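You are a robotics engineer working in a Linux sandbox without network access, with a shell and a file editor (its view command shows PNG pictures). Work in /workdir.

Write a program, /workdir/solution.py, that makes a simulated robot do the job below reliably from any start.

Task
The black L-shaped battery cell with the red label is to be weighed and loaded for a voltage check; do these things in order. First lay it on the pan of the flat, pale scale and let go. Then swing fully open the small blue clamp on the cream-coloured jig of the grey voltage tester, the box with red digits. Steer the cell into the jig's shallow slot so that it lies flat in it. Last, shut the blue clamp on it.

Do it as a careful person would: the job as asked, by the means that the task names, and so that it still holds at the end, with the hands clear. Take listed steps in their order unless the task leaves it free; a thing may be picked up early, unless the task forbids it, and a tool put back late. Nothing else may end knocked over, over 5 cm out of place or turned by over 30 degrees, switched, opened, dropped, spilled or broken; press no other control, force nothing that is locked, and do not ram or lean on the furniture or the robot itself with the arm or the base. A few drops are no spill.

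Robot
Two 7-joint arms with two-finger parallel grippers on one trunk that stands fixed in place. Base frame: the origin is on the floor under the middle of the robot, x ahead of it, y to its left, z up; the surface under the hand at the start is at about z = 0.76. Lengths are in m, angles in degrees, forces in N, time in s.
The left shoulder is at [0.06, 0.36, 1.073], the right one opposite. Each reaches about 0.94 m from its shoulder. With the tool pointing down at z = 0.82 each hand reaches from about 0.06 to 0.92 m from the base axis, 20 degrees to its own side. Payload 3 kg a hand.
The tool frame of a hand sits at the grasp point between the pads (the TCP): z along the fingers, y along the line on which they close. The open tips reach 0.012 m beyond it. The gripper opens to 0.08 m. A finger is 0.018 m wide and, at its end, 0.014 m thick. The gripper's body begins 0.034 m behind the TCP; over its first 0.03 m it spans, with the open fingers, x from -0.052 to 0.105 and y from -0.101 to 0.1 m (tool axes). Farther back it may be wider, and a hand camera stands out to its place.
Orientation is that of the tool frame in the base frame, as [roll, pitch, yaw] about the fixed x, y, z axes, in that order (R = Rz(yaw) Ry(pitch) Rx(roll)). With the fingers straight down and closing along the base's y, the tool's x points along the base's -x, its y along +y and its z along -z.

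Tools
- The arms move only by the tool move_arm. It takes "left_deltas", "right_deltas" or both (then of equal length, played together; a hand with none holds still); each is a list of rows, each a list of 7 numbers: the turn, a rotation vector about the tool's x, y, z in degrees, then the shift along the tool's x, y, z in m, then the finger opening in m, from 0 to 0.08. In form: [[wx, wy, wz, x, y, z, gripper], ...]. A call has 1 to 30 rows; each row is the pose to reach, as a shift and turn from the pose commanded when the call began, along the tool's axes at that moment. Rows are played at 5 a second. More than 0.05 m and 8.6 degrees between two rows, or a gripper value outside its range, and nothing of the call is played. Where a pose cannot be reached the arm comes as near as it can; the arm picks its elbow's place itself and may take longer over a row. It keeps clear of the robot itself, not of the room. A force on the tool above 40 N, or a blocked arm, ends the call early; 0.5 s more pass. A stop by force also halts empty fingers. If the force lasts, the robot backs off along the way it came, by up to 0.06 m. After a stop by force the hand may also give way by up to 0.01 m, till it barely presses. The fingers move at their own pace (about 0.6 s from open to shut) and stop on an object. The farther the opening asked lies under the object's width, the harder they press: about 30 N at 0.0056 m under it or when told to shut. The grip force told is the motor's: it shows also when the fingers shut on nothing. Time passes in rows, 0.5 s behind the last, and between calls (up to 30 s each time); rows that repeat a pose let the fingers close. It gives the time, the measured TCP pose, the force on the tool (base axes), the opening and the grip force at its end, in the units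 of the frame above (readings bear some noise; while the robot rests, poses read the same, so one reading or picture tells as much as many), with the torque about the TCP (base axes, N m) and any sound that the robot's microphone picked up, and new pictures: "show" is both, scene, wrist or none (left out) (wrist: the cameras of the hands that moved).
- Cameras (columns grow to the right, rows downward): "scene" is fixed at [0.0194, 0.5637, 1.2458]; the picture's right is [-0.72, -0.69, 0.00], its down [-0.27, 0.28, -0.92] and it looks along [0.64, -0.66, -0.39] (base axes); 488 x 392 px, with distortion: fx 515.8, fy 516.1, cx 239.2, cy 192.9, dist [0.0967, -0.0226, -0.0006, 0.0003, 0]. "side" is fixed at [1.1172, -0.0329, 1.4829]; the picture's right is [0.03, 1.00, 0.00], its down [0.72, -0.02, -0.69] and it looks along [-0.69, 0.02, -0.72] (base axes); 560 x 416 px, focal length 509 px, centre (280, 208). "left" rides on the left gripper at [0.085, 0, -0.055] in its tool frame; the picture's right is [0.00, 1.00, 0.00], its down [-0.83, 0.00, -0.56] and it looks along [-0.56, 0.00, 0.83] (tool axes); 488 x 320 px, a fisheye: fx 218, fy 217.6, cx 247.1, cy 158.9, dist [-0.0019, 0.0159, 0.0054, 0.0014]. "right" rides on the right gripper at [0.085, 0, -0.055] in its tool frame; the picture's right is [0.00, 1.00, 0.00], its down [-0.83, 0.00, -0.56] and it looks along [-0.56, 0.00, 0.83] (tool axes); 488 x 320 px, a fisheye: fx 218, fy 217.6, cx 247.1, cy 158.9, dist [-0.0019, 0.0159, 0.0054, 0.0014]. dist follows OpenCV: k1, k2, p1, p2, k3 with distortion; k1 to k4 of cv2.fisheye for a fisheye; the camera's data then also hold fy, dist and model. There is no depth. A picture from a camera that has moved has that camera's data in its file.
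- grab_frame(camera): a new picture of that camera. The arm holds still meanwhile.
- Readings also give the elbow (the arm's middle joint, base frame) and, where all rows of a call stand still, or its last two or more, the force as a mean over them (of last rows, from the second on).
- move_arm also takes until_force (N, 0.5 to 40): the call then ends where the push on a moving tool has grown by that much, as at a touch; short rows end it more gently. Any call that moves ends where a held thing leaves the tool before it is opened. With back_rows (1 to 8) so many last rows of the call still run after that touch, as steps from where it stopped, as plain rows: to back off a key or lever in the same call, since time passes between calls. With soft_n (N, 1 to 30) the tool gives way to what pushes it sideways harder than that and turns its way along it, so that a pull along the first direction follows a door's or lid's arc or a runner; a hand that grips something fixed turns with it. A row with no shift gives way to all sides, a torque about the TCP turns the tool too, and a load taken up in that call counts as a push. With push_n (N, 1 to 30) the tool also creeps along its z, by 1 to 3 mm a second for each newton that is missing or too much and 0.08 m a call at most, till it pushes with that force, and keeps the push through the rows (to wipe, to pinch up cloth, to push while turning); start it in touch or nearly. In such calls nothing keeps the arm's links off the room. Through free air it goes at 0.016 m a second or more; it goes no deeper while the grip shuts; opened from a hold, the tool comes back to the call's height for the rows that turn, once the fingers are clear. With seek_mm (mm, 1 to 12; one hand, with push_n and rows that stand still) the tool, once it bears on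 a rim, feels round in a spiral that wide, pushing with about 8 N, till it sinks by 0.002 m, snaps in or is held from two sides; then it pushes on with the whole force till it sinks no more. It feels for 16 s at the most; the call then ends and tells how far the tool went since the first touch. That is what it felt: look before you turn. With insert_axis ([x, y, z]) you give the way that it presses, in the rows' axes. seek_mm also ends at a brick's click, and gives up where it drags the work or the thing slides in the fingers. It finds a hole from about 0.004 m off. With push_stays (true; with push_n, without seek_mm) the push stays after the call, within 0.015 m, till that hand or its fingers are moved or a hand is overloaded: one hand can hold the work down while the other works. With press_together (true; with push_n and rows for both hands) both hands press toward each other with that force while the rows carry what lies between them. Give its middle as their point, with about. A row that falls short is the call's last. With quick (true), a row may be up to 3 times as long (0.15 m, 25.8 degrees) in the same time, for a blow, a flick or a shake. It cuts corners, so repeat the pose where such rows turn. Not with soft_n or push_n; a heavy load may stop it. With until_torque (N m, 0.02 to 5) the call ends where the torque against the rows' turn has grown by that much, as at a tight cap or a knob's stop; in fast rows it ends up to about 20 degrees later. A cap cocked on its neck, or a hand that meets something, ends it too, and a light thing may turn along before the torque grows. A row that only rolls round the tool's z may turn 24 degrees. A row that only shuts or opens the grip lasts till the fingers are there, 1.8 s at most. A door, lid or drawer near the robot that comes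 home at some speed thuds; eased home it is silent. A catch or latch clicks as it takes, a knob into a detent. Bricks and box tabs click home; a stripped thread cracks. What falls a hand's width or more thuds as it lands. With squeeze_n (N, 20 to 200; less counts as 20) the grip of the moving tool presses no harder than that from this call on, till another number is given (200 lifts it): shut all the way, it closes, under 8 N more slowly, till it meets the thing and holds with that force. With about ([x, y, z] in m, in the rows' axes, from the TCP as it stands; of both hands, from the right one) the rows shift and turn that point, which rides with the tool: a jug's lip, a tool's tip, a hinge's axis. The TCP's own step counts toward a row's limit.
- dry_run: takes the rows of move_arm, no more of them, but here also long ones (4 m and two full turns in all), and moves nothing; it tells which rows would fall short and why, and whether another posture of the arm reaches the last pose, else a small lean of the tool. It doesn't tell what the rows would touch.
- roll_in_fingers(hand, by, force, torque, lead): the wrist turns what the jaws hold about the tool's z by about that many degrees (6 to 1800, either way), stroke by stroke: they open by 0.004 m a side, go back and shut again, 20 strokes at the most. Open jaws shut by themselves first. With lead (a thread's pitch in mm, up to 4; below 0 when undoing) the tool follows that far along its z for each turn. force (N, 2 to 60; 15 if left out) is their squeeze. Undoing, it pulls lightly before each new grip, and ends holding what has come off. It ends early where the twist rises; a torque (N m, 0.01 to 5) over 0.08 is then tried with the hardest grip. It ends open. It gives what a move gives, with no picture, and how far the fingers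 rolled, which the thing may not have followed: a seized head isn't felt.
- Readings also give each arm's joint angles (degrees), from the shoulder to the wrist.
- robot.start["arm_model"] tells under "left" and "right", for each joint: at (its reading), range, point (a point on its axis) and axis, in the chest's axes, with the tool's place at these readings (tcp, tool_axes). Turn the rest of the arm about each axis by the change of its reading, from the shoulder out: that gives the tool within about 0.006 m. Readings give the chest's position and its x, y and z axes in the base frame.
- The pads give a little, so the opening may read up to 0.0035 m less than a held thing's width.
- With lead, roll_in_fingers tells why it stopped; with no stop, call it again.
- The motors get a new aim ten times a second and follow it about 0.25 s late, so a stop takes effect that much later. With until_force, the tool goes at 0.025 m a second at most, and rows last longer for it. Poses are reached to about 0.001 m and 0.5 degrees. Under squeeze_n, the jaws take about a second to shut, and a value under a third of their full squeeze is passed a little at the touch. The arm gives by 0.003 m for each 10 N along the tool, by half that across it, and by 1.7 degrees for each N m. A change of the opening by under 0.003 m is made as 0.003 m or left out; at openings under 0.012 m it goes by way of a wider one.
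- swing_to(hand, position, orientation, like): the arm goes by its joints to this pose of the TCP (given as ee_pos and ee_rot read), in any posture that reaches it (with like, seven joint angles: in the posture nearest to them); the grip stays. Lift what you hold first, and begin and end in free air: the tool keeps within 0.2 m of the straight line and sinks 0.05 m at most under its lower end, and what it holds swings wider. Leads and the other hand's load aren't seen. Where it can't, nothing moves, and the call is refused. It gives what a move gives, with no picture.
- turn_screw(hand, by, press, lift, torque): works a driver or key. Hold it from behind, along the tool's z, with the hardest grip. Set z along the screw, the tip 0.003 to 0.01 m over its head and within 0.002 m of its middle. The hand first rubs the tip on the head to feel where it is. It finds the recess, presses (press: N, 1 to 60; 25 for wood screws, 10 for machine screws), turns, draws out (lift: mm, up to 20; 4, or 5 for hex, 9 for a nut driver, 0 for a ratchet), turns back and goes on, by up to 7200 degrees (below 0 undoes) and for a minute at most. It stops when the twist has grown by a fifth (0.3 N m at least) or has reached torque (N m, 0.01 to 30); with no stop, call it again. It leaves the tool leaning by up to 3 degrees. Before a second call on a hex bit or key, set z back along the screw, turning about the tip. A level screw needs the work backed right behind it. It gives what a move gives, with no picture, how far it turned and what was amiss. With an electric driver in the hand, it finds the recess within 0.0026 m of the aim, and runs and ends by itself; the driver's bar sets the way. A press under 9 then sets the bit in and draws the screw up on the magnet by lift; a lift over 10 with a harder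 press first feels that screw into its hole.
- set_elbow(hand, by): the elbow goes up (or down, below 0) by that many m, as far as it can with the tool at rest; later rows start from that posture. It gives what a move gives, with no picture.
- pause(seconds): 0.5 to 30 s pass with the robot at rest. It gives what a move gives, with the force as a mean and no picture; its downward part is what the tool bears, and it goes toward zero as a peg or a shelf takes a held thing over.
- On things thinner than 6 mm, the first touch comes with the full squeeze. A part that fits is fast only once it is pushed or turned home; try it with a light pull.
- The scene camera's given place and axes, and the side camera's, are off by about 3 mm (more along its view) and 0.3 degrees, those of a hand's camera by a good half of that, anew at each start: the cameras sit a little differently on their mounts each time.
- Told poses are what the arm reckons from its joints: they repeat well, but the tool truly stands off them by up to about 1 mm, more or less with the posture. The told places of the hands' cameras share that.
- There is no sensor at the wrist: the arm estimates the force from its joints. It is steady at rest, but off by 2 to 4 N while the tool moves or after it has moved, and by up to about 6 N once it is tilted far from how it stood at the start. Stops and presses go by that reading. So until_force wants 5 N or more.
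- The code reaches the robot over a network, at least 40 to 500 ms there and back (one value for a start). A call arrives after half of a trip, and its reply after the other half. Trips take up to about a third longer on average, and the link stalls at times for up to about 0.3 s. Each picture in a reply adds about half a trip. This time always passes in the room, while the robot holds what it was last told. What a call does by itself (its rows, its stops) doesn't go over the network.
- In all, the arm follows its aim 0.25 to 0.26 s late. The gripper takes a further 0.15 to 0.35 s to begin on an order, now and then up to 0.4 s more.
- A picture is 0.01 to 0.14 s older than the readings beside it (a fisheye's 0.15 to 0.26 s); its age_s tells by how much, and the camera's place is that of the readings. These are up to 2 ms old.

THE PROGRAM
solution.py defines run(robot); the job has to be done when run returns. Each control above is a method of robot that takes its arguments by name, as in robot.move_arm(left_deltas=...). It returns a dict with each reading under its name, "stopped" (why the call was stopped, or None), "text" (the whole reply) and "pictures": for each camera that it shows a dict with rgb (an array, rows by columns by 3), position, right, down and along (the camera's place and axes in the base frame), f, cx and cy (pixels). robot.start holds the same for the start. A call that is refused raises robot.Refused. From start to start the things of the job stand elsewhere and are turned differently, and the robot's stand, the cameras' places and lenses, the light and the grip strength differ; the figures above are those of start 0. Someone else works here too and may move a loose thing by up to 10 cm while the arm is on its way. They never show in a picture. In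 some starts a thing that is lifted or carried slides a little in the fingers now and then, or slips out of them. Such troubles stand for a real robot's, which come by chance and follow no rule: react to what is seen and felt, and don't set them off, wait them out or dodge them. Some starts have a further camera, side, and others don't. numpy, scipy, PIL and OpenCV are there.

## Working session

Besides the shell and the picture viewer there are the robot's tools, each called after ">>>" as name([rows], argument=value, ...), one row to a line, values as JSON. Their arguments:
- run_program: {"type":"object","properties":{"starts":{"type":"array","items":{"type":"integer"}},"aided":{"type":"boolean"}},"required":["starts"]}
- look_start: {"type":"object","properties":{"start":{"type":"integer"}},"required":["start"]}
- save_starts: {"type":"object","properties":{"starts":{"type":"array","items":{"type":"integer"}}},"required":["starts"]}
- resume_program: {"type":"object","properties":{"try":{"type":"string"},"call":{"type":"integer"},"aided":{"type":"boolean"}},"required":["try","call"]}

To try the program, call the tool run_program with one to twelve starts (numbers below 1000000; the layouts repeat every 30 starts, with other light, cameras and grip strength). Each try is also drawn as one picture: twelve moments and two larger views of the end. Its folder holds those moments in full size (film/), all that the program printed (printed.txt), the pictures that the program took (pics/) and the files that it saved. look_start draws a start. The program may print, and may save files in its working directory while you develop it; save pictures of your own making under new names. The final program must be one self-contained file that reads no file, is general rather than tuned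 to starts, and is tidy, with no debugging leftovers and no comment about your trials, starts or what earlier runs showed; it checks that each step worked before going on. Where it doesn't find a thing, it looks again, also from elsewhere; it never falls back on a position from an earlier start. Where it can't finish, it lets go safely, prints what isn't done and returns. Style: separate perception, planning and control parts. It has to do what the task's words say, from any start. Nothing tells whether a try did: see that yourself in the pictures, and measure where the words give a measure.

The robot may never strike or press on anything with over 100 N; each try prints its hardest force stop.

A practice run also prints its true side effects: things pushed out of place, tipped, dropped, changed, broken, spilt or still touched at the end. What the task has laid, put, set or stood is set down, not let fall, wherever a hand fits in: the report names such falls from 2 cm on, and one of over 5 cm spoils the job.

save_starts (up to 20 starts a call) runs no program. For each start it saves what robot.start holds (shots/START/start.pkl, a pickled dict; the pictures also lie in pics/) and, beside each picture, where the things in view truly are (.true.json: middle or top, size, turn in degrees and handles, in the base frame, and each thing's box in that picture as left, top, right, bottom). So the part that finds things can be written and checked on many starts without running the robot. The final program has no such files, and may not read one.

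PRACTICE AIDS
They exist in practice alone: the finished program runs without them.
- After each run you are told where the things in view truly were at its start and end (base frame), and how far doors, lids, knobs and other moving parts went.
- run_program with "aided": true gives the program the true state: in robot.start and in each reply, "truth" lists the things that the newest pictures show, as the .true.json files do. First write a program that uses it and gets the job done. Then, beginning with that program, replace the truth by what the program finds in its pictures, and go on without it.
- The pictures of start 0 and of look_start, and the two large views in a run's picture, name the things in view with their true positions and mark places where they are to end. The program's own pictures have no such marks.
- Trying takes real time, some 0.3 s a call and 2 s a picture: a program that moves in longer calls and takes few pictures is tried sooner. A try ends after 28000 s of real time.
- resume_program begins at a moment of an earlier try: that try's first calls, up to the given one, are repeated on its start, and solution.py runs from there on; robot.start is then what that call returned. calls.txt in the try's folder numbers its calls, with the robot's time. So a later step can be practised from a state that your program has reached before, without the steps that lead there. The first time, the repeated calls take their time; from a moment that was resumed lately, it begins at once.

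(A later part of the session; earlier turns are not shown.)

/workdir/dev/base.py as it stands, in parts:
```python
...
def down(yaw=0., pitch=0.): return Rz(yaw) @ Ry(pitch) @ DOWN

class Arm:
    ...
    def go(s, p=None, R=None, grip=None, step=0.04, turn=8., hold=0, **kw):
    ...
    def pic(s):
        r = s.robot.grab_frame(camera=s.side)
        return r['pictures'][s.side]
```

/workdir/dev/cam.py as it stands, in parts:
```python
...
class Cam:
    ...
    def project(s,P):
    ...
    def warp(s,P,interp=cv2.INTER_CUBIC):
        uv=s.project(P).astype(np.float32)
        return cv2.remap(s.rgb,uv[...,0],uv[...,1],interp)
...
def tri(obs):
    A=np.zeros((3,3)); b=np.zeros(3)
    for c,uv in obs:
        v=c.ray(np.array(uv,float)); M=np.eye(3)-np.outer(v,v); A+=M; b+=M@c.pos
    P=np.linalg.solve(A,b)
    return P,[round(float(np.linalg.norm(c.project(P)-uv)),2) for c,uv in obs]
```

View /workdir/v/a.png

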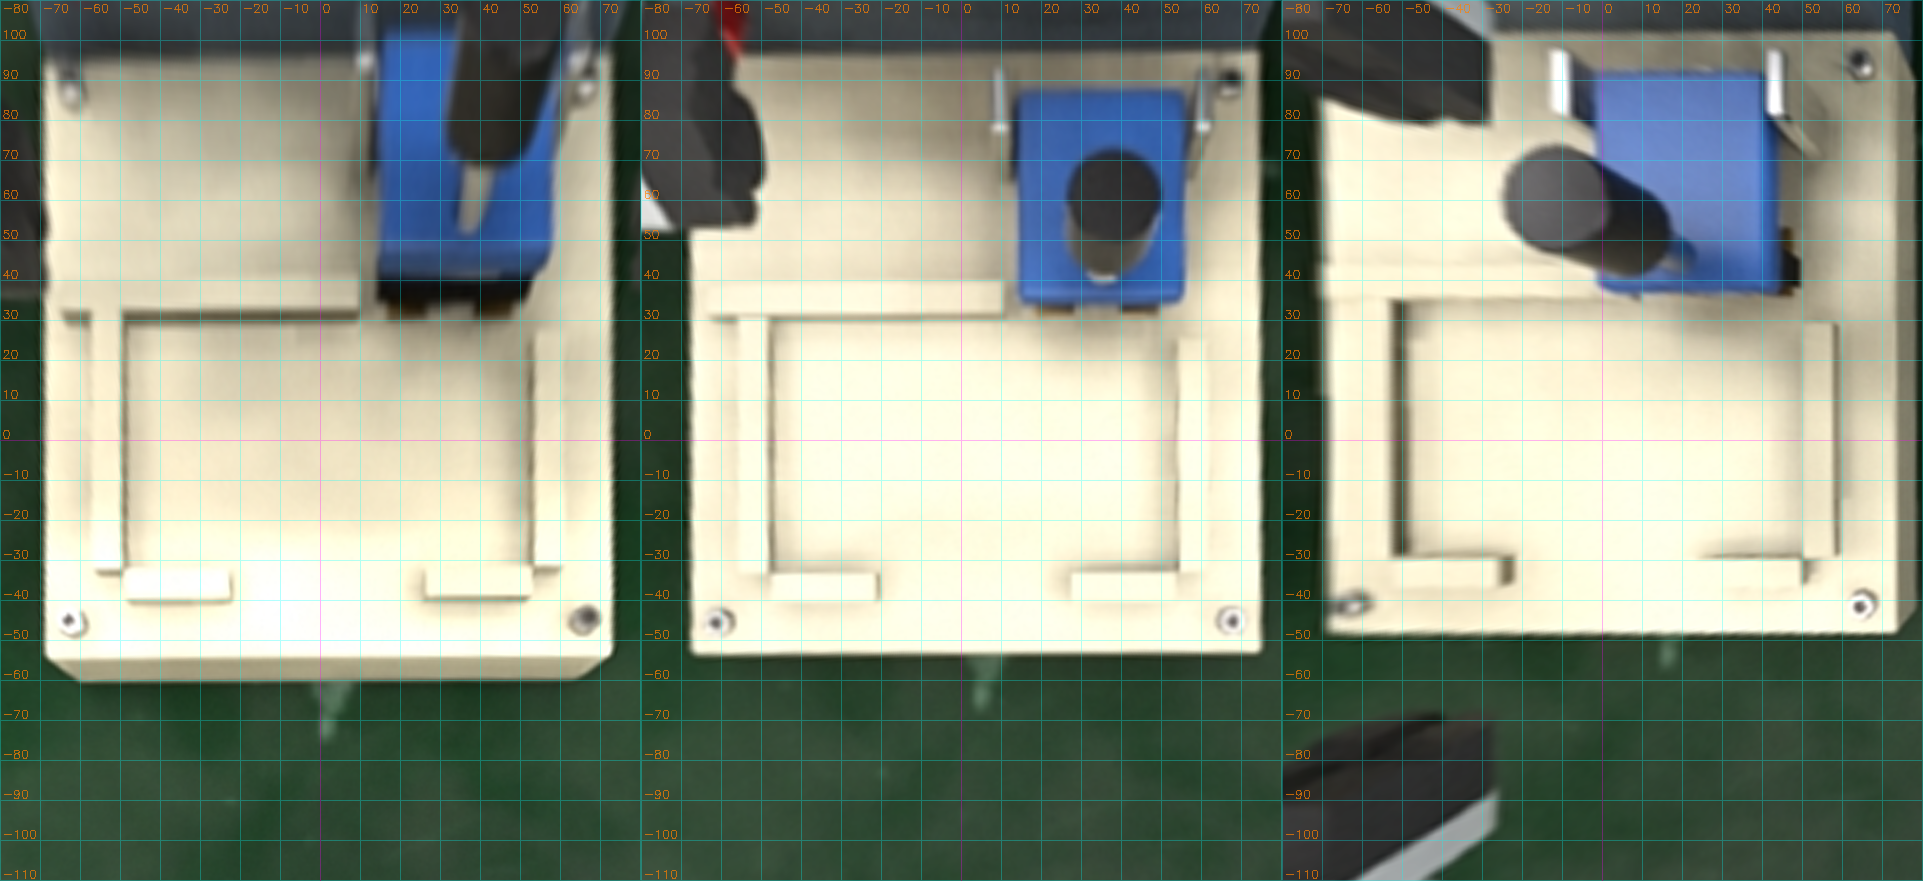

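View /workdir/v/b.png

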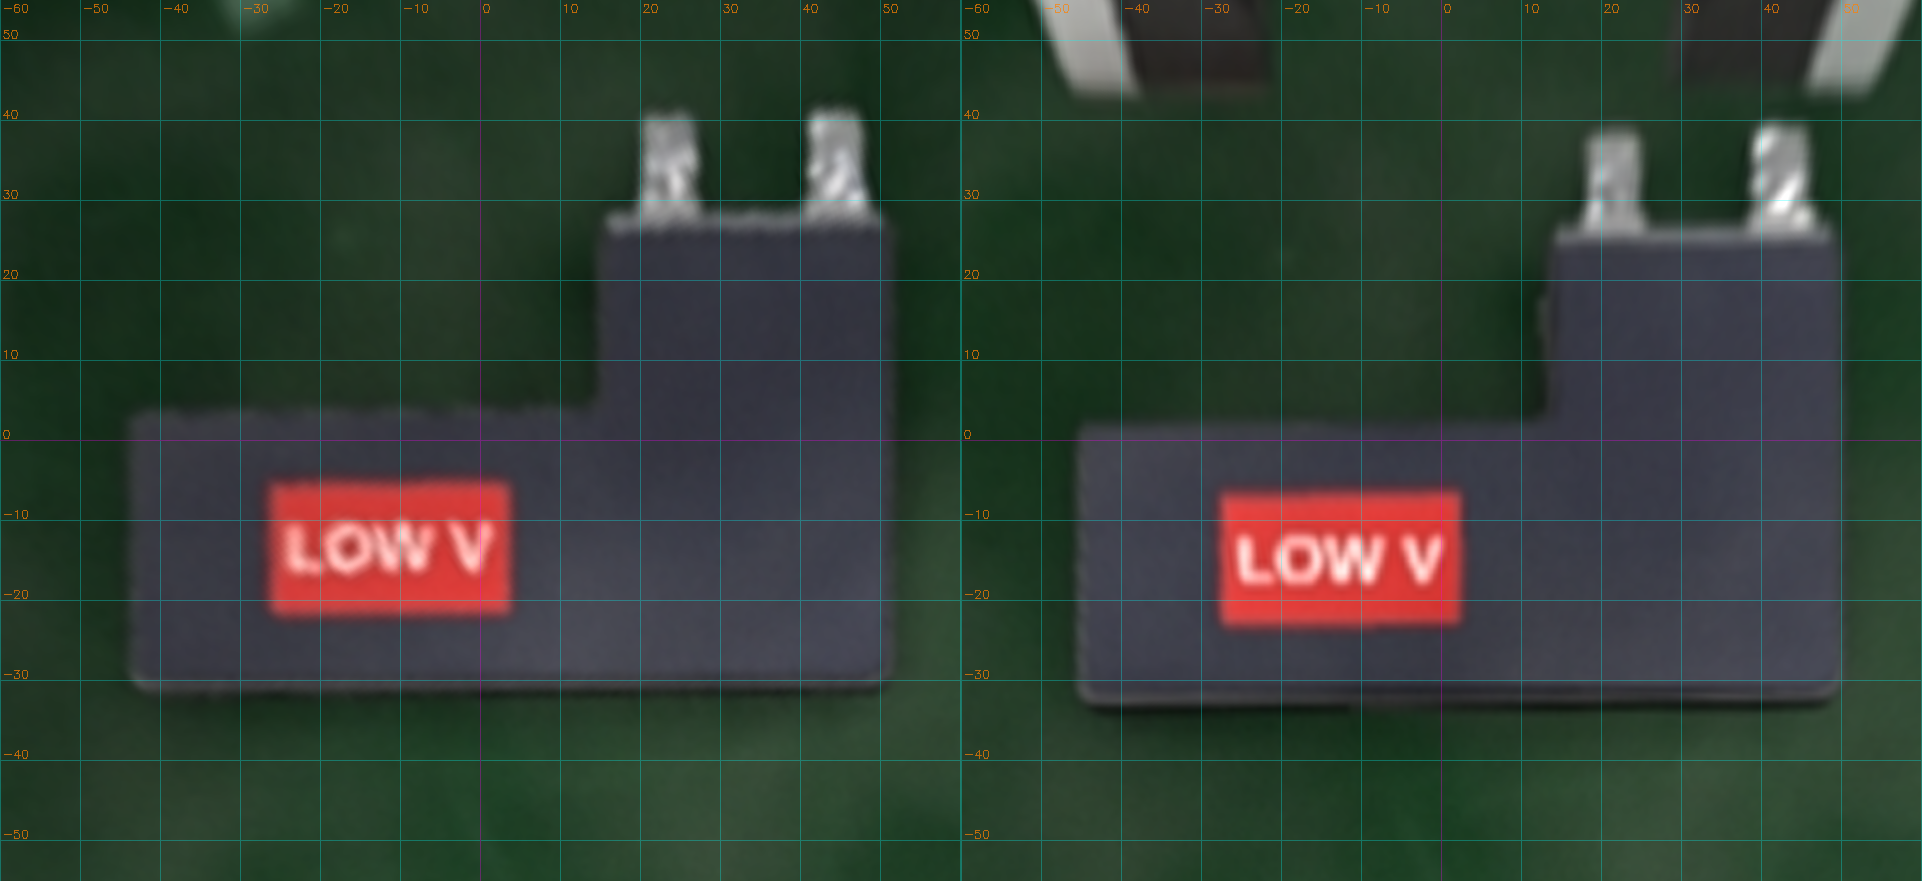

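```bash
cd /workdir && python3 - <<'E'
import sys; sys.path.insert(0,'dev')
from cam import *; import pickle
D=pickle.load(open('runs/003_start0/pics.pkl','rb'))
P={n:Cam(p) for n,p,_,_ in D}
def crop(n,x0,y0,w,h,k=6):
    im=cv2.resize(P[n].rgb[y0:y0+h,x0:x0+w],None,fx=k,fy=k,interpolation=cv2.INTER_CUBIC)
    for x in range((x0+9)//10*10,x0+w,10):
        X=int((x-x0+0.5)*k); cv2.line(im,(X,0),(X,8),(255,0,255)); cv2.putText(im,str(x),(X-12,20),0,0.4,(255,0,255))
    for y in range((y0+9)//10*10,y0+h,10):
        Y=int((y-y0+0.5)*k); cv2.line(im,(0,Y),(8,Y),(255,0,255)); cv2.putText(im,str(y),(10,Y+4),0,0.4,(255,0,255))
    return im
cv2.imwrite('v/a.png',np.vstack([np.hstack([crop('j90b',90,110,160,110),crop('j07',160,180,160,110)]),np.hstack([crop('j04',160,200,160,110),crop('jtilt',170,160,160,110)])])[:,:,::-1])
o=lambda n,x,y:(P[n],np.array([x/2-0.25,y/2-0.25]))
print('box top front corner -y',tri([o('j12',386,502),o('j90',180,238),o('j90b',1052-976,330)]))
print('knob top',tri([o('j12',459,375),o('j07',1386-976,503),o('jtilt',1429-976,1080-640),o('j90',386,298),o('j90b',1330-976,394)]))
print('screw near -y',tri([o('j12',379,157),o('j07',1277-976,259),o('jtilt',1350-976,840-640),o('j90',594,183),o('j90b',1603-976,228),o('j04',280,1001-640)]))
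print('screw near +y',tri([o('j12',684,162),o('j07',1659-976,257),o('jtilt',1666-976,845-640),o('j90',565,403),o('j90b',1556-976,473),o('j04',699,1001-640)]))
print('box top back corner -y',tri([o('j12',402,559),o('j90',68,246)]))
print('red switch',tri([o('j12',626,416),o('j07',1578-976,523),o('j90',334,415)]))
E
```

```text
box top front corner -y (array([ 0.75171987, -0.20207235,  0.84283794]), [2.23, 2.02, 1.8])
knob top (array([ 0.68892851, -0.16295707,  0.81653371]), [2.45, 1.67, 2.88, 3.34, 3.69])
screw near -y (array([ 0.6065075 , -0.19614951,  0.77715095]), [2.03, 1.31, 2.55, 3.43, 3.97, 1.35])
screw near +y (array([ 0.60663732, -0.06601578,  0.77513787]), [2.48, 1.17, 3.07, 2.25, 2.1, 1.0])
box top back corner -y (array([ 0.81323232, -0.2043343 ,  0.84474939]), [0.56, 0.88])
red switch (array([ 0.73585415, -0.07818725,  0.79909395]), [1.54, 0.11, 1.45])
```

View /workdir/v/a.png

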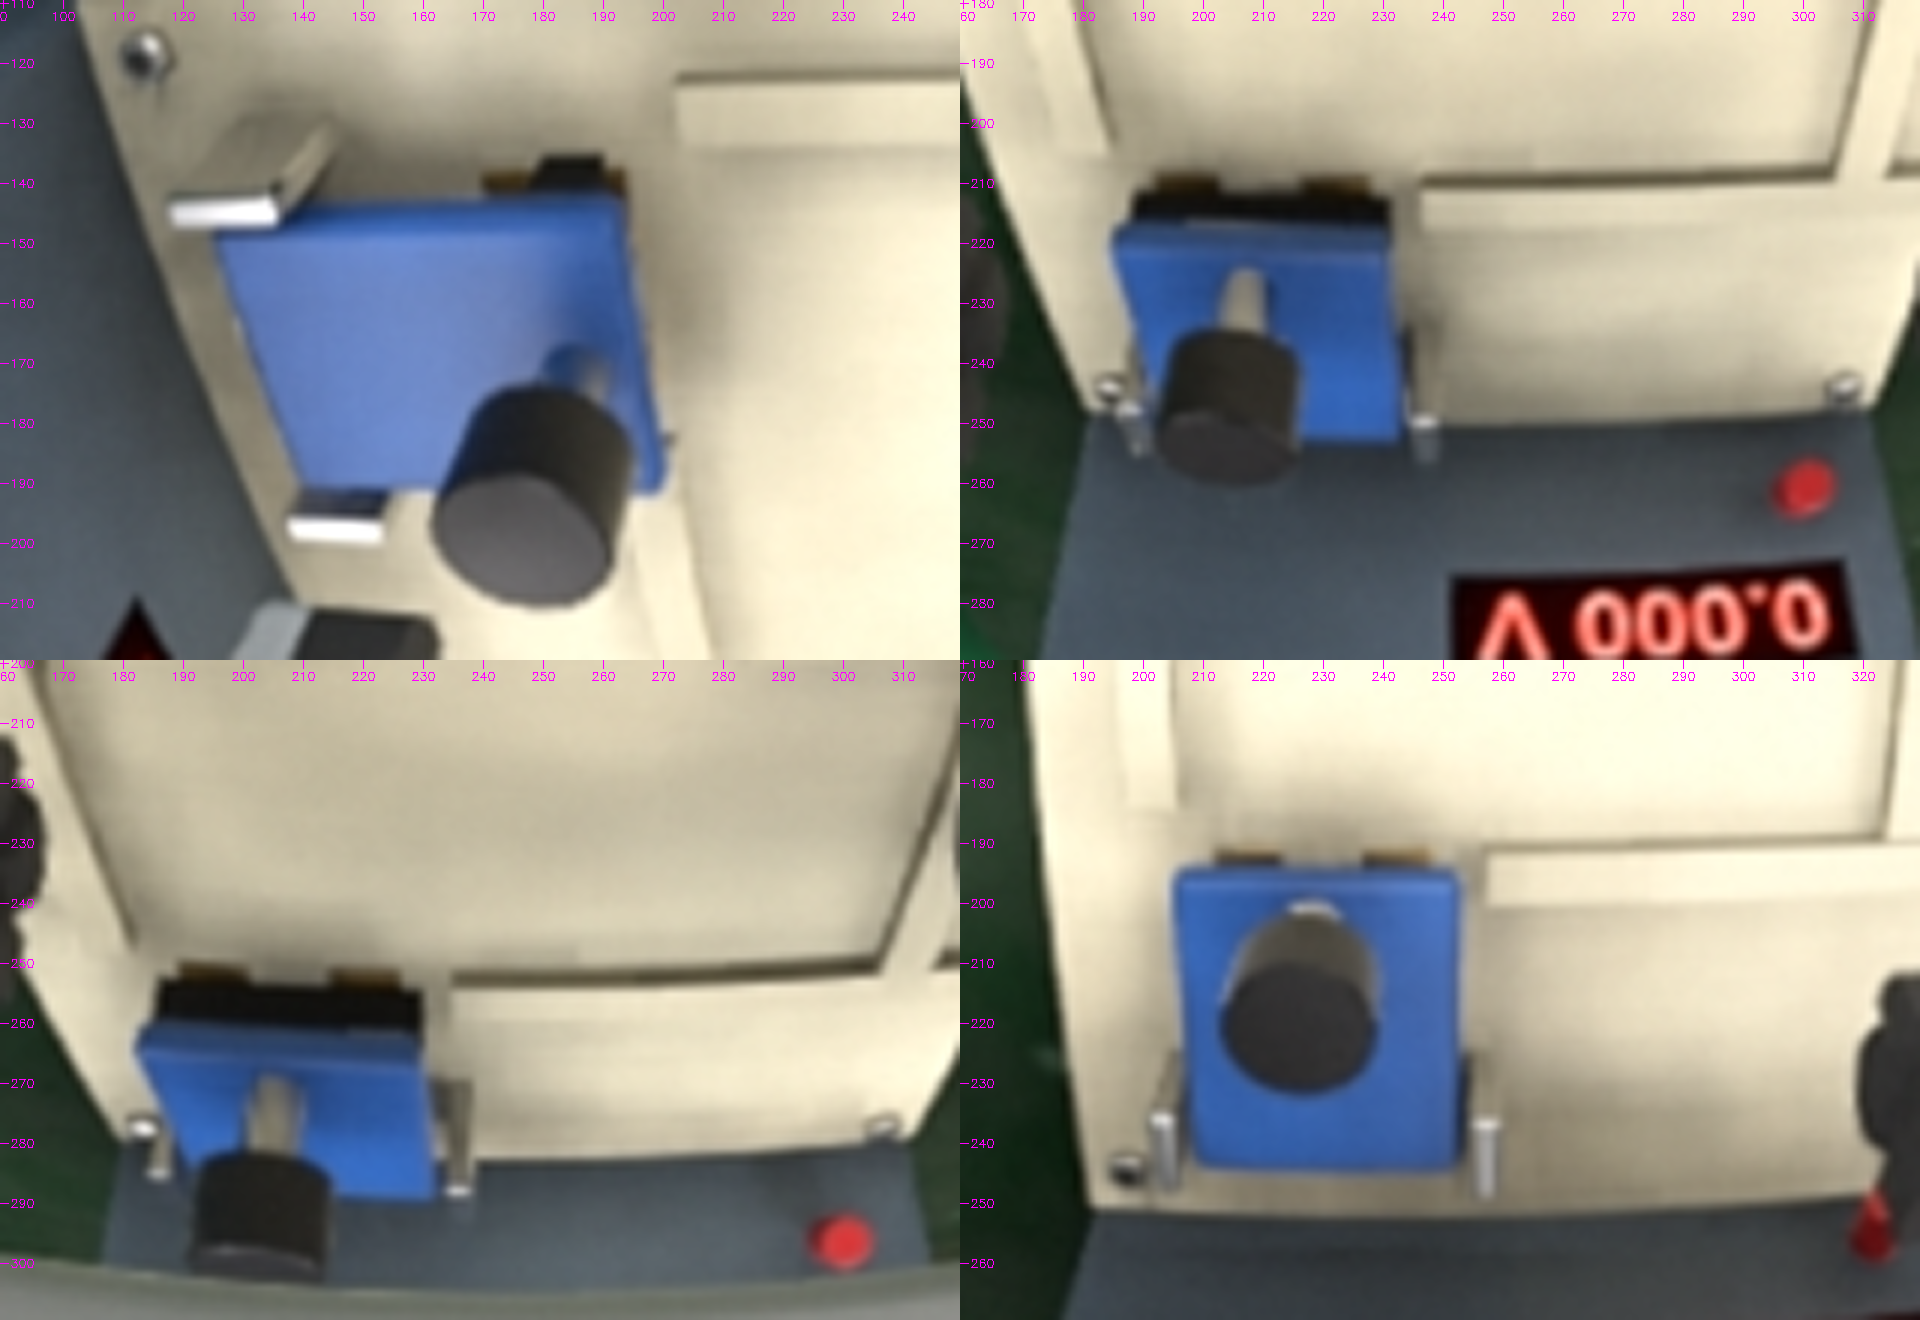

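```bash
cd /workdir && cat > dev/ba0.py <<'E'
import sys; sys.path.insert(0,'dev')
from cam import *; import pickle, copy
from scipy.optimize import least_squares
from scipy.spatial.transform import Rotation as Rot
D=pickle.load(open('runs/003_start0/pics.pkl','rb'))
P={n:Cam(p) for n,p,_,_ in D}; TR={n:R for n,_,_,R in D}
o=lambda n,x,y:(n,np.array([x/2-0.25,y/2-0.25]))
org={'j90b':(90,110,0,0),'j07':(160,180,960,0),'j04':(160,200,0,660),'jtilt':(170,160,960,660)}
def z(n,x,y):
    a=org[n]; return (n,np.array([a[0]+(x-a[2])/6-0.5,a[1]+(y-a[3])/6-0.5]))
F={'knobtop':[o('j12',459,375),z('j07',1226,438),z('jtilt',1299,1030),o('j90',386,298),z('j90b',522,542)],
's1':[o('j12',379,157),o('j07',1277-976,259),o('jtilt',1350-976,840-640),o('j90',594,183),o('j90b',1603-976,228),o('j04',280,1001-640)],
's2':[o('j12',684,162),o('j07',1659-976,257),o('jtilt',1666-976,845-640),o('j90',565,403),o('j90b',1556-976,473),o('j04',699,1001-640)],
's3':[z('j90b',146,57),z('j07',1110,390),z('j04',143,1132),z('jtilt',1127,1171),o('j90',286,188)],
'c1':[o('j12',360,140),o('j07',1255-976,237),o('jtilt',1332-976,821-640),o('j90',613,167),o('j90b',1627-976,204),o('j04',255,975-640)],
'c2':[o('j12',700,146),o('j07',1679-976,237),o('jtilt',1680-976,828-640),o('j90',577,411),o('j90b',1571-976,481),o('j04',723,975-640)],
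'plate_front_top+y':[z('j90b',664,490),z('j07',1390,252),z('jtilt',1459,880),z('j04',422,1058)],
'plate_front_top-y':[z('j90b',622,233),z('j07',1114,248),z('jtilt',1175,880),z('j04',137,1050)],
'plate_back_top+y':[z('j07',1399,440),z('jtilt',1457,1172),z('j04',433,1200)],
'stemfoot':[z('j90b',580,360),z('j07',1247,278),z('j04',277,1085)],
'knobbottom':[z('j90b',560,440),z('j07',1236,365),z('jtilt',1306,968),z('j04',263,1185)],
'fence_end_top_in':[z('j90b',680,135+8),z('jtilt',1172,806)],
'box':[o('j12',386,502),o('j90',180,238),o('j90b',1052-976,330)],
}
names=list(F)
def cams(x):
    out={}
    for n,c in P.items():
        c=copy.copy(c); c.pos=c.pos+TR[n]@x[:3]; c.A=Rot.from_rotvec(x[3:6]).as_matrix()@c.A; out[n]=c
    return out
def res(x):
    C=cams(x); r=[]
    for i,k in enumerate(names):
        for n,uv in F[k]: r+=list(C[n].project(x[6+3*i:9+3*i])-uv)
    r+=list(x[:3]/0.003)+list(x[3:6]/0.005)
    r+=[(x[6+3*names.index(k)+2]-0.778)/0.0003 for k in('c1','c2')]
    return np.array(r)
x0=np.r_[np.zeros(6),np.concatenate([tri([(P[n],uv) for n,uv in F[k]])[0] for k in names])]
s=least_squares(res,x0,loss='soft_l1',f_scale=0.5)
print('mount',s.x[:3]*1000,np.degrees(s.x[3:6]), np.sqrt(np.mean(s.fun**2)))
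for i,k in enumerate(names): print(k,np.round((s.x[6+3*i:9+3*i]-[0.65,-0.13,0.778])*1000,1))
E
python3 dev/ba0.py
```

```text
mount [-0.85261965  2.45264539 -1.65189903] [ 0.08950752 -0.11988736 -0.49953452] 0.6065078011721374
knobtop [ 37.8 -31.2  41.6]
s1 [-44.2 -63.4   1.6]
s2 [-43.5  65.3   1.1]
s3 [ 89.8 -64.7   2.1]
c1 [-52.1 -71.   -0.1]
c2 [-51.4  72.4   0. ]
plate_front_top+y [ 31.3 -11.3  15.1]
plate_front_top-y [ 30.  -48.3  17.1]
plate_back_top+y [ 77.5 -12.4  17. ]
stemfoot [ 37.6 -31.   15.8]
knobbottom [ 36.5 -31.3  30.5]
fence_end_top_in [ 25.5 -51.5   4.8]
box [101.2 -70.7  65.3]
```

```bash
cd /workdir && cat > solution.py <<'E'
import sys; sys.path.insert(0,'/workdir/dev')
from base import *
def run(robot):
    L,R=Arm(robot,'left'),Arm(robot,'right')
    pics=[]
    def snap(A,name):
        p=A.pic(); pics.append((name,p,L.p.copy(),L.R.copy())); print(name,A.p,A.q,A.last['stopped'])
    L.go([0.45,0.15,1.05],down())
    R.go([0.45,-0.15,1.08],down(90))
    R.go([0.45,-0.12,1.10],down(90,-50)); snap(R,'a')
    L.go([0.45,0.15,1.05],down(),grip=0.034,hold=3); snap(R,'b')
    L.go([0.45,0.12,1.05],down(-90),grip=0.034,hold=3); snap(R,'c')
    L.go([0.45,0.12,1.05],down(-45),grip=0.034,hold=3); snap(R,'d')
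    pickle.dump(pics,open('pics.pkl','wb'))
E
```

```text
(no output)
```

>>> run_program(starts=[0], aided=true)

```text
start 0: the program ran to its end; ended at 16 s after 10 calls; force stops 0; side effects: none; picture: runs/004_start0/film.png
truly, at the start (base frame, m): red-flagged battery cell middle [0.5, -0.006, 0.762], turned -119.0 degrees; small steel-top scale pan top [0.718, 0.225, 0.778], turned -90.0 degrees; blue tester clamp middle [0.698, -0.161, 0.796], turned to -0.0 degrees (shut 0.0, open 62.0); tester jig top [0.65, -0.13, 0.778], turned -90.0 degrees; gauge zero key middle [0.62, 0.05, 0.921], slid to -0.0 (shut 0.0, open 0.002); orange gauge lifter middle [0.638, 0.075, 0.828], slid to -0.0 (shut 0.0, open 0.02); small steel-top scale tare button middle [0.614, 0.17, 0.779], slid to -0.0 (shut 0.0, open 0.002); thickness gauge middle [0.675, 0.05, 0.855], turned -90.0 degrees; battery cell middle [0.524, -0.523, 0.862], turned -89.0 degrees; cell tabs middle [0.562, -0.553, 0.863], turned to 17.4 degrees (shut 0.0, open 20.0); cell tabs middle [0.518, -0.051, 0.762], turned to -0.0 degrees (shut 0.0, open 20.0); small steel-top scale middle [0.7, 0.225, 0.769], turned -90.0 degrees; cell tabs middle [0.463, -0.555, 0.863], turned to 17.4 degrees (shut 0.0, open 20.0); battery cell middle [0.425, -0.525, 0.862], turned -88.0 degrees; battery cell middle [0.666, -0.515, 0.767], turned -88.0 degrees; tester power switch middle [0.737, -0.078, 0.801], turned to 22.0 degrees (shut -22.0, open 22.0)
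truly, at the end (base frame, m): red-flagged battery cell middle [0.5, -0.006, 0.762], turned -119.0 degrees; small steel-top scale pan top [0.718, 0.225, 0.778], turned -90.0 degrees; blue tester clamp middle [0.698, -0.161, 0.796], turned to -0.0 degrees (shut 0.0, open 62.0); tester jig top [0.65, -0.13, 0.778], turned -90.0 degrees; gauge zero key middle [0.62, 0.05, 0.921], slid to -0.0 (shut 0.0, open 0.002); orange gauge lifter middle [0.638, 0.075, 0.828], slid to -0.0 (shut 0.0, open 0.02); small steel-top scale tare button middle [0.614, 0.17, 0.779], slid to -0.0 (shut 0.0, open 0.002); thickness gauge middle [0.675, 0.05, 0.855], turned -90.0 degrees; cell tabs middle [0.518, -0.051, 0.762], turned to -0.0 degrees (shut 0.0, open 20.0); small steel-top scale middle [0.7, 0.225, 0.769], turned -90.0 degrees; tester power switch middle [0.737, -0.078, 0.801], turned to 22.0 degrees (shut -22.0, open 22.0)
truly, parts that move: blue tester clamp turns from 0 (shut) to 62 (open) degrees: -0 at the start, -0 to -0 on the way, -0 at the end; gauge zero key slides from 0 (shut) to 2 (open) mm: -0 at the start, -0 to -0 on the way, -0 at the end; orange gauge lifter slides from 0 (shut) to 20 (open) mm: -0 at the start, -0 to -0 on the way, -0 at the end; small steel-top scale tare button slides from 0 (shut) to 2 (open) mm: -0 at the start, -0 to -0 on the way, -0 at the end; cell tabs turns from 0 (shut) to 20 (open) degrees: 17.4 at the start, 17.4 to 17.4 on the way, 17.4 at the end; cell tabs turns from 0 (shut) to 20 (open) degrees: -0 at the start, -0 to -0 on the way, -0 at the end; cell tabs turns from 0 (shut) to 20 (open) degrees: 17.4 at the start, 17.4 to 17.4 on the way, 17.4 at the end; tester power switch turns from -22 (shut) to 22 (open) degrees: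 22 at the start, 22 to 22 on the way, 22 at the end
a [ 0.4502 -0.1198  1.1007] [34.4, -23.4, -14.8, 146.4, 55.7, 51.6, -104.9] None
b [ 0.4502 -0.1198  1.1007] [34.4, -23.4, -14.8, 146.4, 55.7, 51.6, -104.9] None
c [ 0.4502 -0.1198  1.1007] [34.4, -23.4, -14.8, 146.4, 55.7, 51.6, -104.9] None
d [ 0.4502 -0.1198  1.1007] [34.4, -23.4, -14.8, 146.4, 55.7, 51.6, -104.9] None
```

```bash
cd /workdir && cat > dev/show.py <<'E'
import pickle,cv2,numpy as np,sys
def sheet(items,name,k=2,cols=2):
    ims=[]
    for n,rgb in items:
        im=cv2.resize(rgb,None,fx=k,fy=k,interpolation=cv2.INTER_CUBIC); cv2.putText(im,str(n),(5,25),0,0.8,(255,255,0),2); ims.append(im)
    H=max(i.shape[0] for i in ims); W=max(i.shape[1] for i in ims)
    ims=[np.pad(i,((0,H-i.shape[0]),(0,W-i.shape[1]),(0,0))) for i in ims]
    while len(ims)%cols: ims.append(ims[0]*0)
    cv2.imwrite(name,np.vstack([np.hstack(ims[i:i+cols]) for i in range(0,len(ims),cols)])[:,:,::-1])
if __name__=='__main__':
    P=pickle.load(open(sys.argv[1]+'/pics.pkl','rb'))
    k=float(sys.argv[2]); cols=int(sys.argv[3]); sel=sys.argv[4:]
    sheet([(p[0],p[1]['rgb']) for p in P if not sel or p[0] in sel],'v/a.png',k,cols)
E
python3 dev/show.py runs/004_start0 2 2
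```

```text
(no output)
```

View /workdir/v/a.png

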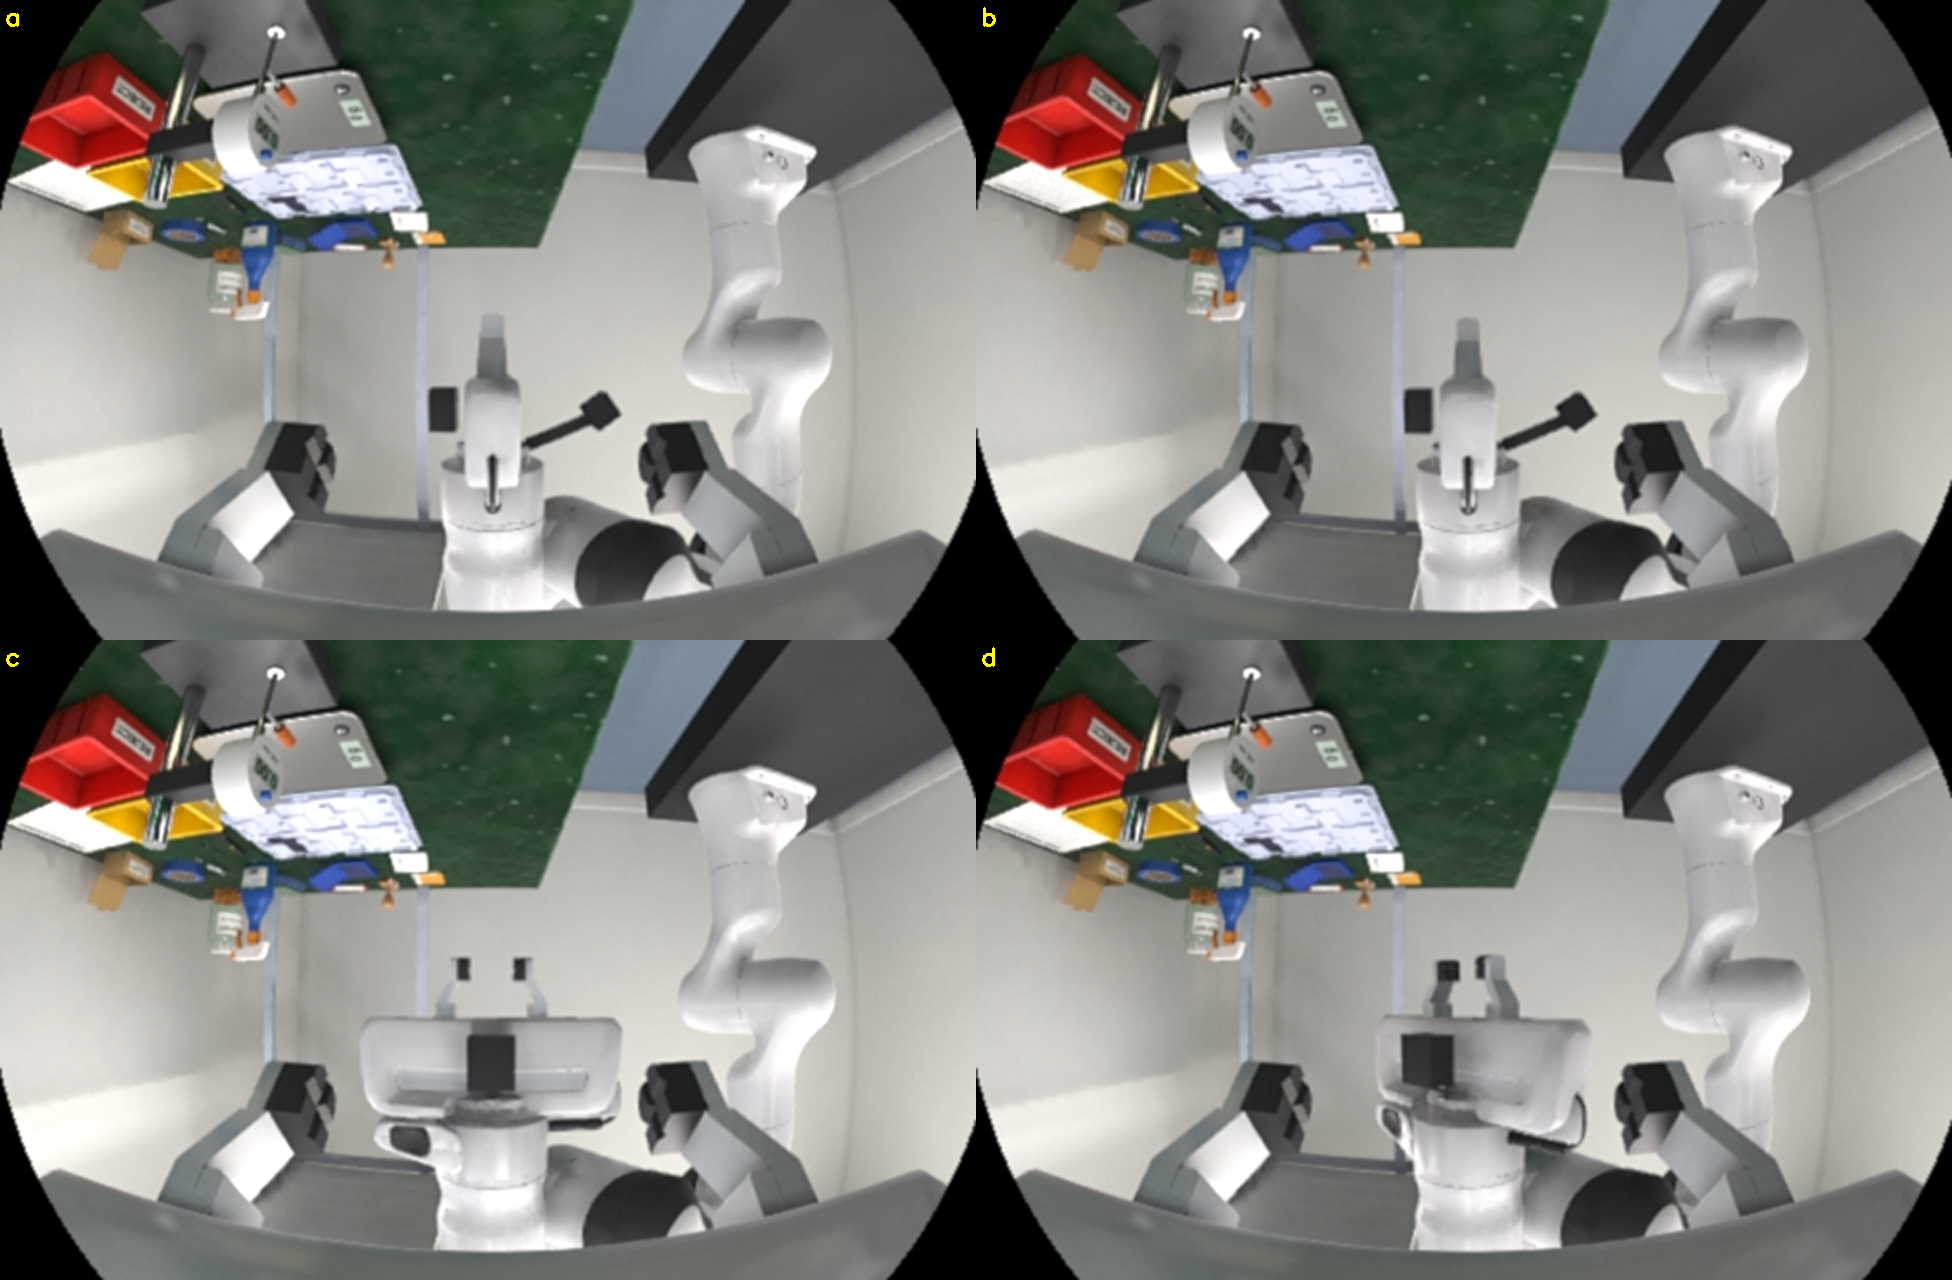

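```bash
cd /workdir && python3 - <<'E'
import sys; sys.path.insert(0,'dev')
from cam import *; import pickle
D={n:(Cam(p),q,R) for n,p,q,R in pickle.load(open('runs/004_start0/pics.pkl','rb'))}
def view(n,ax,off):
    c,p,R=D[n]; res=0.0004
    u=np.arange(-0.12,0.12,res); v=np.arange(-0.2,0.03,res); U,V=np.meshgrid(u,v)
    Q=np.stack([U,np.full_like(U,off),V],-1) if ax==0 else np.stack([np.full_like(U,off),U,V],-1)
    im=c.warp(Q@R.T+p).copy(); ov=im.copy()
    for k in range(-20,13):
        x=int((k*0.01+0.12)/res); y=int((k*0.01+0.2)/res); cv2.line(ov,(x,0),(x,2000),(0,200,255)); cv2.line(ov,(0,y),(2000,y),(0,200,255))
        if k%2==0: cv2.putText(im,str(k*10),(x,12),0,0.4,(255,0,0)); cv2.putText(im,str(k*10),(0,y),0,0.4,(255,0,0))
    return cv2.addWeighted(im,0.75,ov,0.25,0)
cv2.imwrite('v/a.png',np.hstack([view('b',0,-0.09),view('b',0,-0.02),view('c',1,-0.01)])[:,:,::-1])
E
```

```text
(no output)
```

View /workdir/v/a.png

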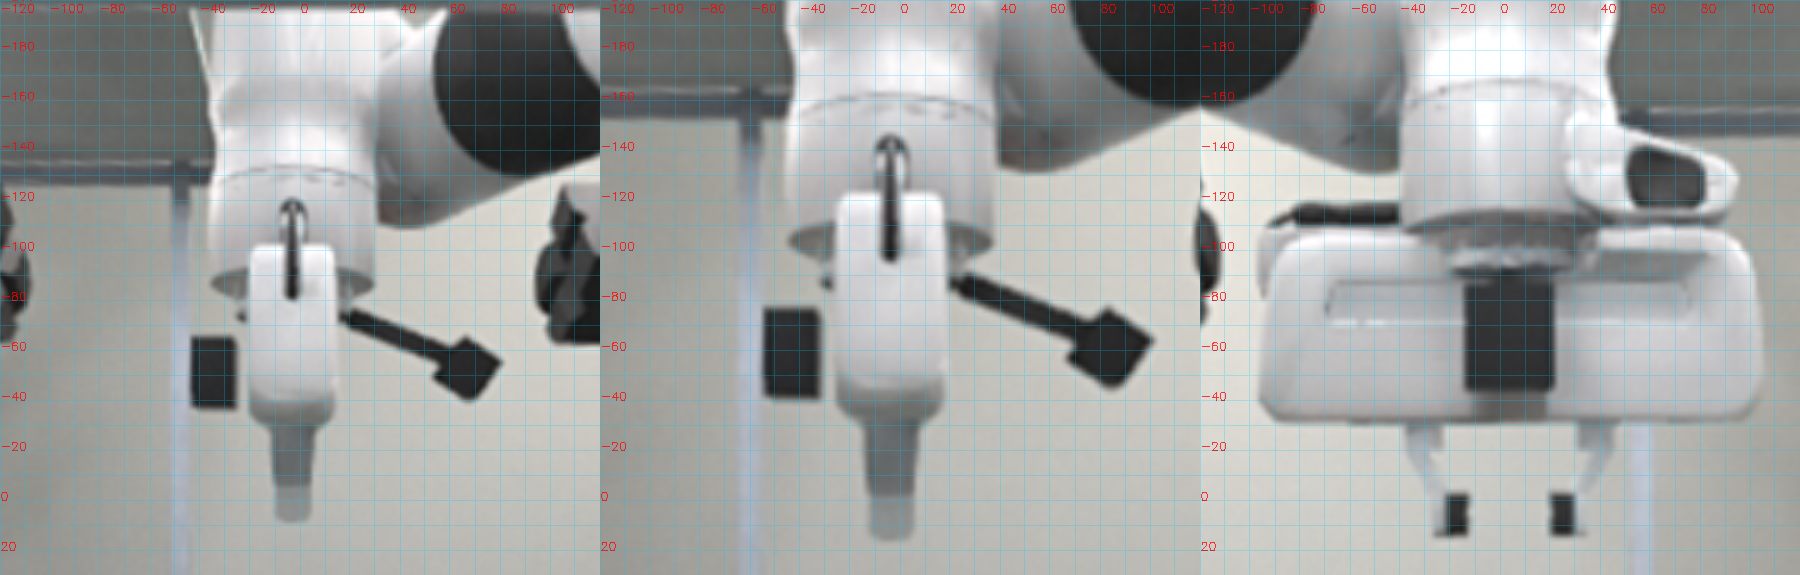

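```bash
cd /workdir && cat > dev/base.py <<'E'
import math, pickle
import numpy as np, cv2
from scipy.spatial.transform import Rotation as Rot
np.set_printoptions(precision=4,suppress=True)
def rot_of(rpy): return Rot.from_euler('xyz', rpy, degrees=True).as_matrix()
def Rz(a): return Rot.from_euler('z', a, degrees=True).as_matrix()
def Ry(a): return Rot.from_euler('y', a, degrees=True).as_matrix()
def Rx(a): return Rot.from_euler('x', a, degrees=True).as_matrix()
DOWN = np.diag([-1., 1., -1.])
def down(yaw=0., pitch=0.): return Rz(yaw) @ Ry(pitch) @ DOWN
PICS=[]
class Arm:
    def __init__(s, robot, side):
        s.robot, s.side = robot, side
        s.read(robot.start); s.grip = s.opening; s.cp,s.cR=s.p.copy(),s.R.copy()
    def read(s, r):
        s.last = r
        s.p = np.array(r[s.side+'_ee_pos']); s.R = rot_of(r[s.side+'_ee_rot'])
        s.opening = r[s.side+'_opening']; s.force = np.array(r[s.side+'_wrist_force'])
        s.q = r[s.side+'_joint angles']
    def rows(s, poses):
        out = []
        for p, R, g in poses:
            out.append(list(Rot.from_matrix(s.cR.T @ R).as_rotvec(degrees=True)) + list(s.cR.T @ (p - s.cp)) + [g])
        return [[float(v) for v in r] for r in out]
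    def play(s,poses,tag='',**kw):
        r = s.robot.move_arm(**{s.side+'_deltas': s.rows(poses)}, **kw)
        s.read(r)
        if r['stopped']: s.cp,s.cR=s.p.copy(),s.R.copy()
        else: s.cp,s.cR=poses[-1][0].copy(),poses[-1][1].copy()
        print(s.side,tag,'t',r['t'],'p',s.p,'err',(s.p-poses[-1][0])*1000,Rot.from_matrix(s.R@poses[-1][1].T).as_rotvec(degrees=True).round(2),'F',s.force,'op',s.opening,r[s.side+'_grasp_force'],'q',s.q,r['stopped'],[ (k,v) for k,v in r.items() if 'sound' in k])
        return r
    def go(s, p=None, R=None, grip=None, step=0.04, turn=8., hold=0, tag='', **kw):
        p = s.cp.copy() if p is None else np.array(p, float); R = s.cR.copy() if R is None else R
        if grip is not None: s.grip = grip
        while True:
            rv = Rot.from_matrix(s.cR.T @ R).as_rotvec()
            n = max(1, math.ceil(np.linalg.norm(p - s.cp)/step), math.ceil(np.degrees(np.linalg.norm(rv))/turn))
            poses = [(s.cp + (p - s.cp)*k/n, s.cR @ Rot.from_rotvec(rv*k/n).as_matrix(), s.grip) for k in range(1, n+1)]
            poses += [poses[-1]]*hold
            r = s.play(poses[:30],tag,**kw)
            if len(poses) <= 30 or r['stopped']: return r
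    def snap(s,name):
        r = s.robot.grab_frame(camera=s.side)
        p=r['pictures'][s.side]; PICS.append((name,p,s.p.copy(),s.R.copy(),r.get('truth'))); pickle.dump(PICS,open('pics.pkl','wb'))
        for t in r.get('truth',[]):
            if t['name'] in('red-flagged battery cell','blue tester clamp'): print('   ',name,{k:v for k,v in t.items() if k in('centre','yaw','tilt','now','foot_top_z')})
        return p
E
cat > solution.py <<'E'
import sys; sys.path.insert(0,'/workdir/dev')
from base import *
def run(robot):
    T={t['name']:t for t in robot.start['truth']}
    jig=np.array(T['tester jig']['top']); cell=np.array(T['red-flagged battery cell']['centre']); cy=T['red-flagged battery cell']['yaw']
    pan=np.array(T['small steel-top scale pan']['top'])
    L,R=Arm(robot,'left'),Arm(robot,'right')
    G=np.array([-0.010,-0.0135,0]); Z=np.array([0,0,1.])
    def pick(c,cy,z):
        g=c+Rz(cy)@G; g[2]=z+0.012
        L.go(g+Z*0.08,down(cy),grip=0.05,tag='above'); L.snap('above')
        L.go(g+Z*0.008,tag='near'); L.snap('near')
        r=L.go(g-Z*0.005,step=0.002,until_force=6,tag='touch'); print(r['text'])
        L.go(L.cp+Z*0.0010,tag='back')
        L.go(grip=0.0,squeeze_n=25,hold=2,tag='shut'); L.snap('shut')
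        L.go(L.cp+Z*0.03,step=0.015,tag='lift'); L.snap('lifted')
    pick(cell,cy,0.76)
    g=pan+Rz(-90)@G+Z*0.012
    L.go([0.5,pan[1],0.83],down(-90),tag='carry'); L.snap('carry')
    L.go(g+Z*0.03,tag='overpan'); L.snap('overpan')
    L.go(g+Z*0.006)
    L.go(g-Z*0.005,step=0.002,until_force=6,tag='touch')
    L.go(L.cp+Z*0.001,tag='back')
    L.go(grip=0.05,hold=2,tag='open')
    L.go(L.cp+Z*0.08); L.snap('onpan')
    # clamp
    piv=jig+[0.073,-0.031,0.014]; k0=np.array([-0.036,0,0.024])
    R.go(piv+k0+Z*0.1,down(0),grip=0.04,tag='aboveknob'); R.snap('k_above')
    R.go(piv+k0+Z*0.003,tag='knob'); R.snap('k_at')
    R.go(grip=0.0,squeeze_n=20,hold=2,tag='shut')
    for a0,a1 in((0,15),(15,30),(30,45),(45,60),(60,64)):
        R.play([(piv+Ry(a)@k0+Z*0.003,down(0),0.0) for a in np.linspace(a0,a1,4)[1:]],tag='swing'); R.snap('k%d'%a1)
    R.go(grip=0.04,hold=2,tag='open'); R.snap('k_rel')
    R.go(R.cp+Z*0.06); R.go(jig+[0,-0.02,0.12]); R.snap('k_open')
    R.go([0.5,-0.35,1.0])
    pick(pan,-90,0.778)
    g=jig+Rz(-90)@G+Z*0.012
    L.go([pan[0]-0.22,pan[1],0.83],tag='carry'); L.go([pan[0]-0.22,g[1],0.83]); L.snap('carry2')
    L.go(g+Z*0.03+[-0.02,0,0]); L.snap('j30')
    L.go(g+Z*0.01); L.snap('j10')
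    L.go(g-Z*0.005,step=0.002,until_force=6,tag='touch'); L.snap('j0')
    L.go(L.cp+Z*0.001,tag='back')
    L.go(grip=0.045,hold=2,tag='open'); L.snap('jrel')
    L.go(L.cp+Z*0.06); L.snap('jup')
    L.go([0.45,0.1,0.9]); L.go([0.45,0.3,1.0])
    R.go(jig+[0,-0.02,0.12]); R.snap('loaded')
    R.go(piv+Ry(62)@k0+Z*0.06); R.go(piv+Ry(62)@k0+Z*0.003); R.go(grip=0.0,hold=2,tag='shut')
    for a0,a1 in((62,45),(45,30),(30,15),(15,3),(3,-2)):
        R.play([(piv+Ry(a)@k0+Z*0.003,down(0),0.0) for a in np.linspace(a0,a1,4)[1:]],tag='swing'); R.snap('s%d'%a1)
    R.go(grip=0.04,hold=2,tag='open'); R.go(R.cp+Z*0.06); R.go(jig+[0,-0.02,0.12]); R.snap('done')
E
```

```text
(no output)
```

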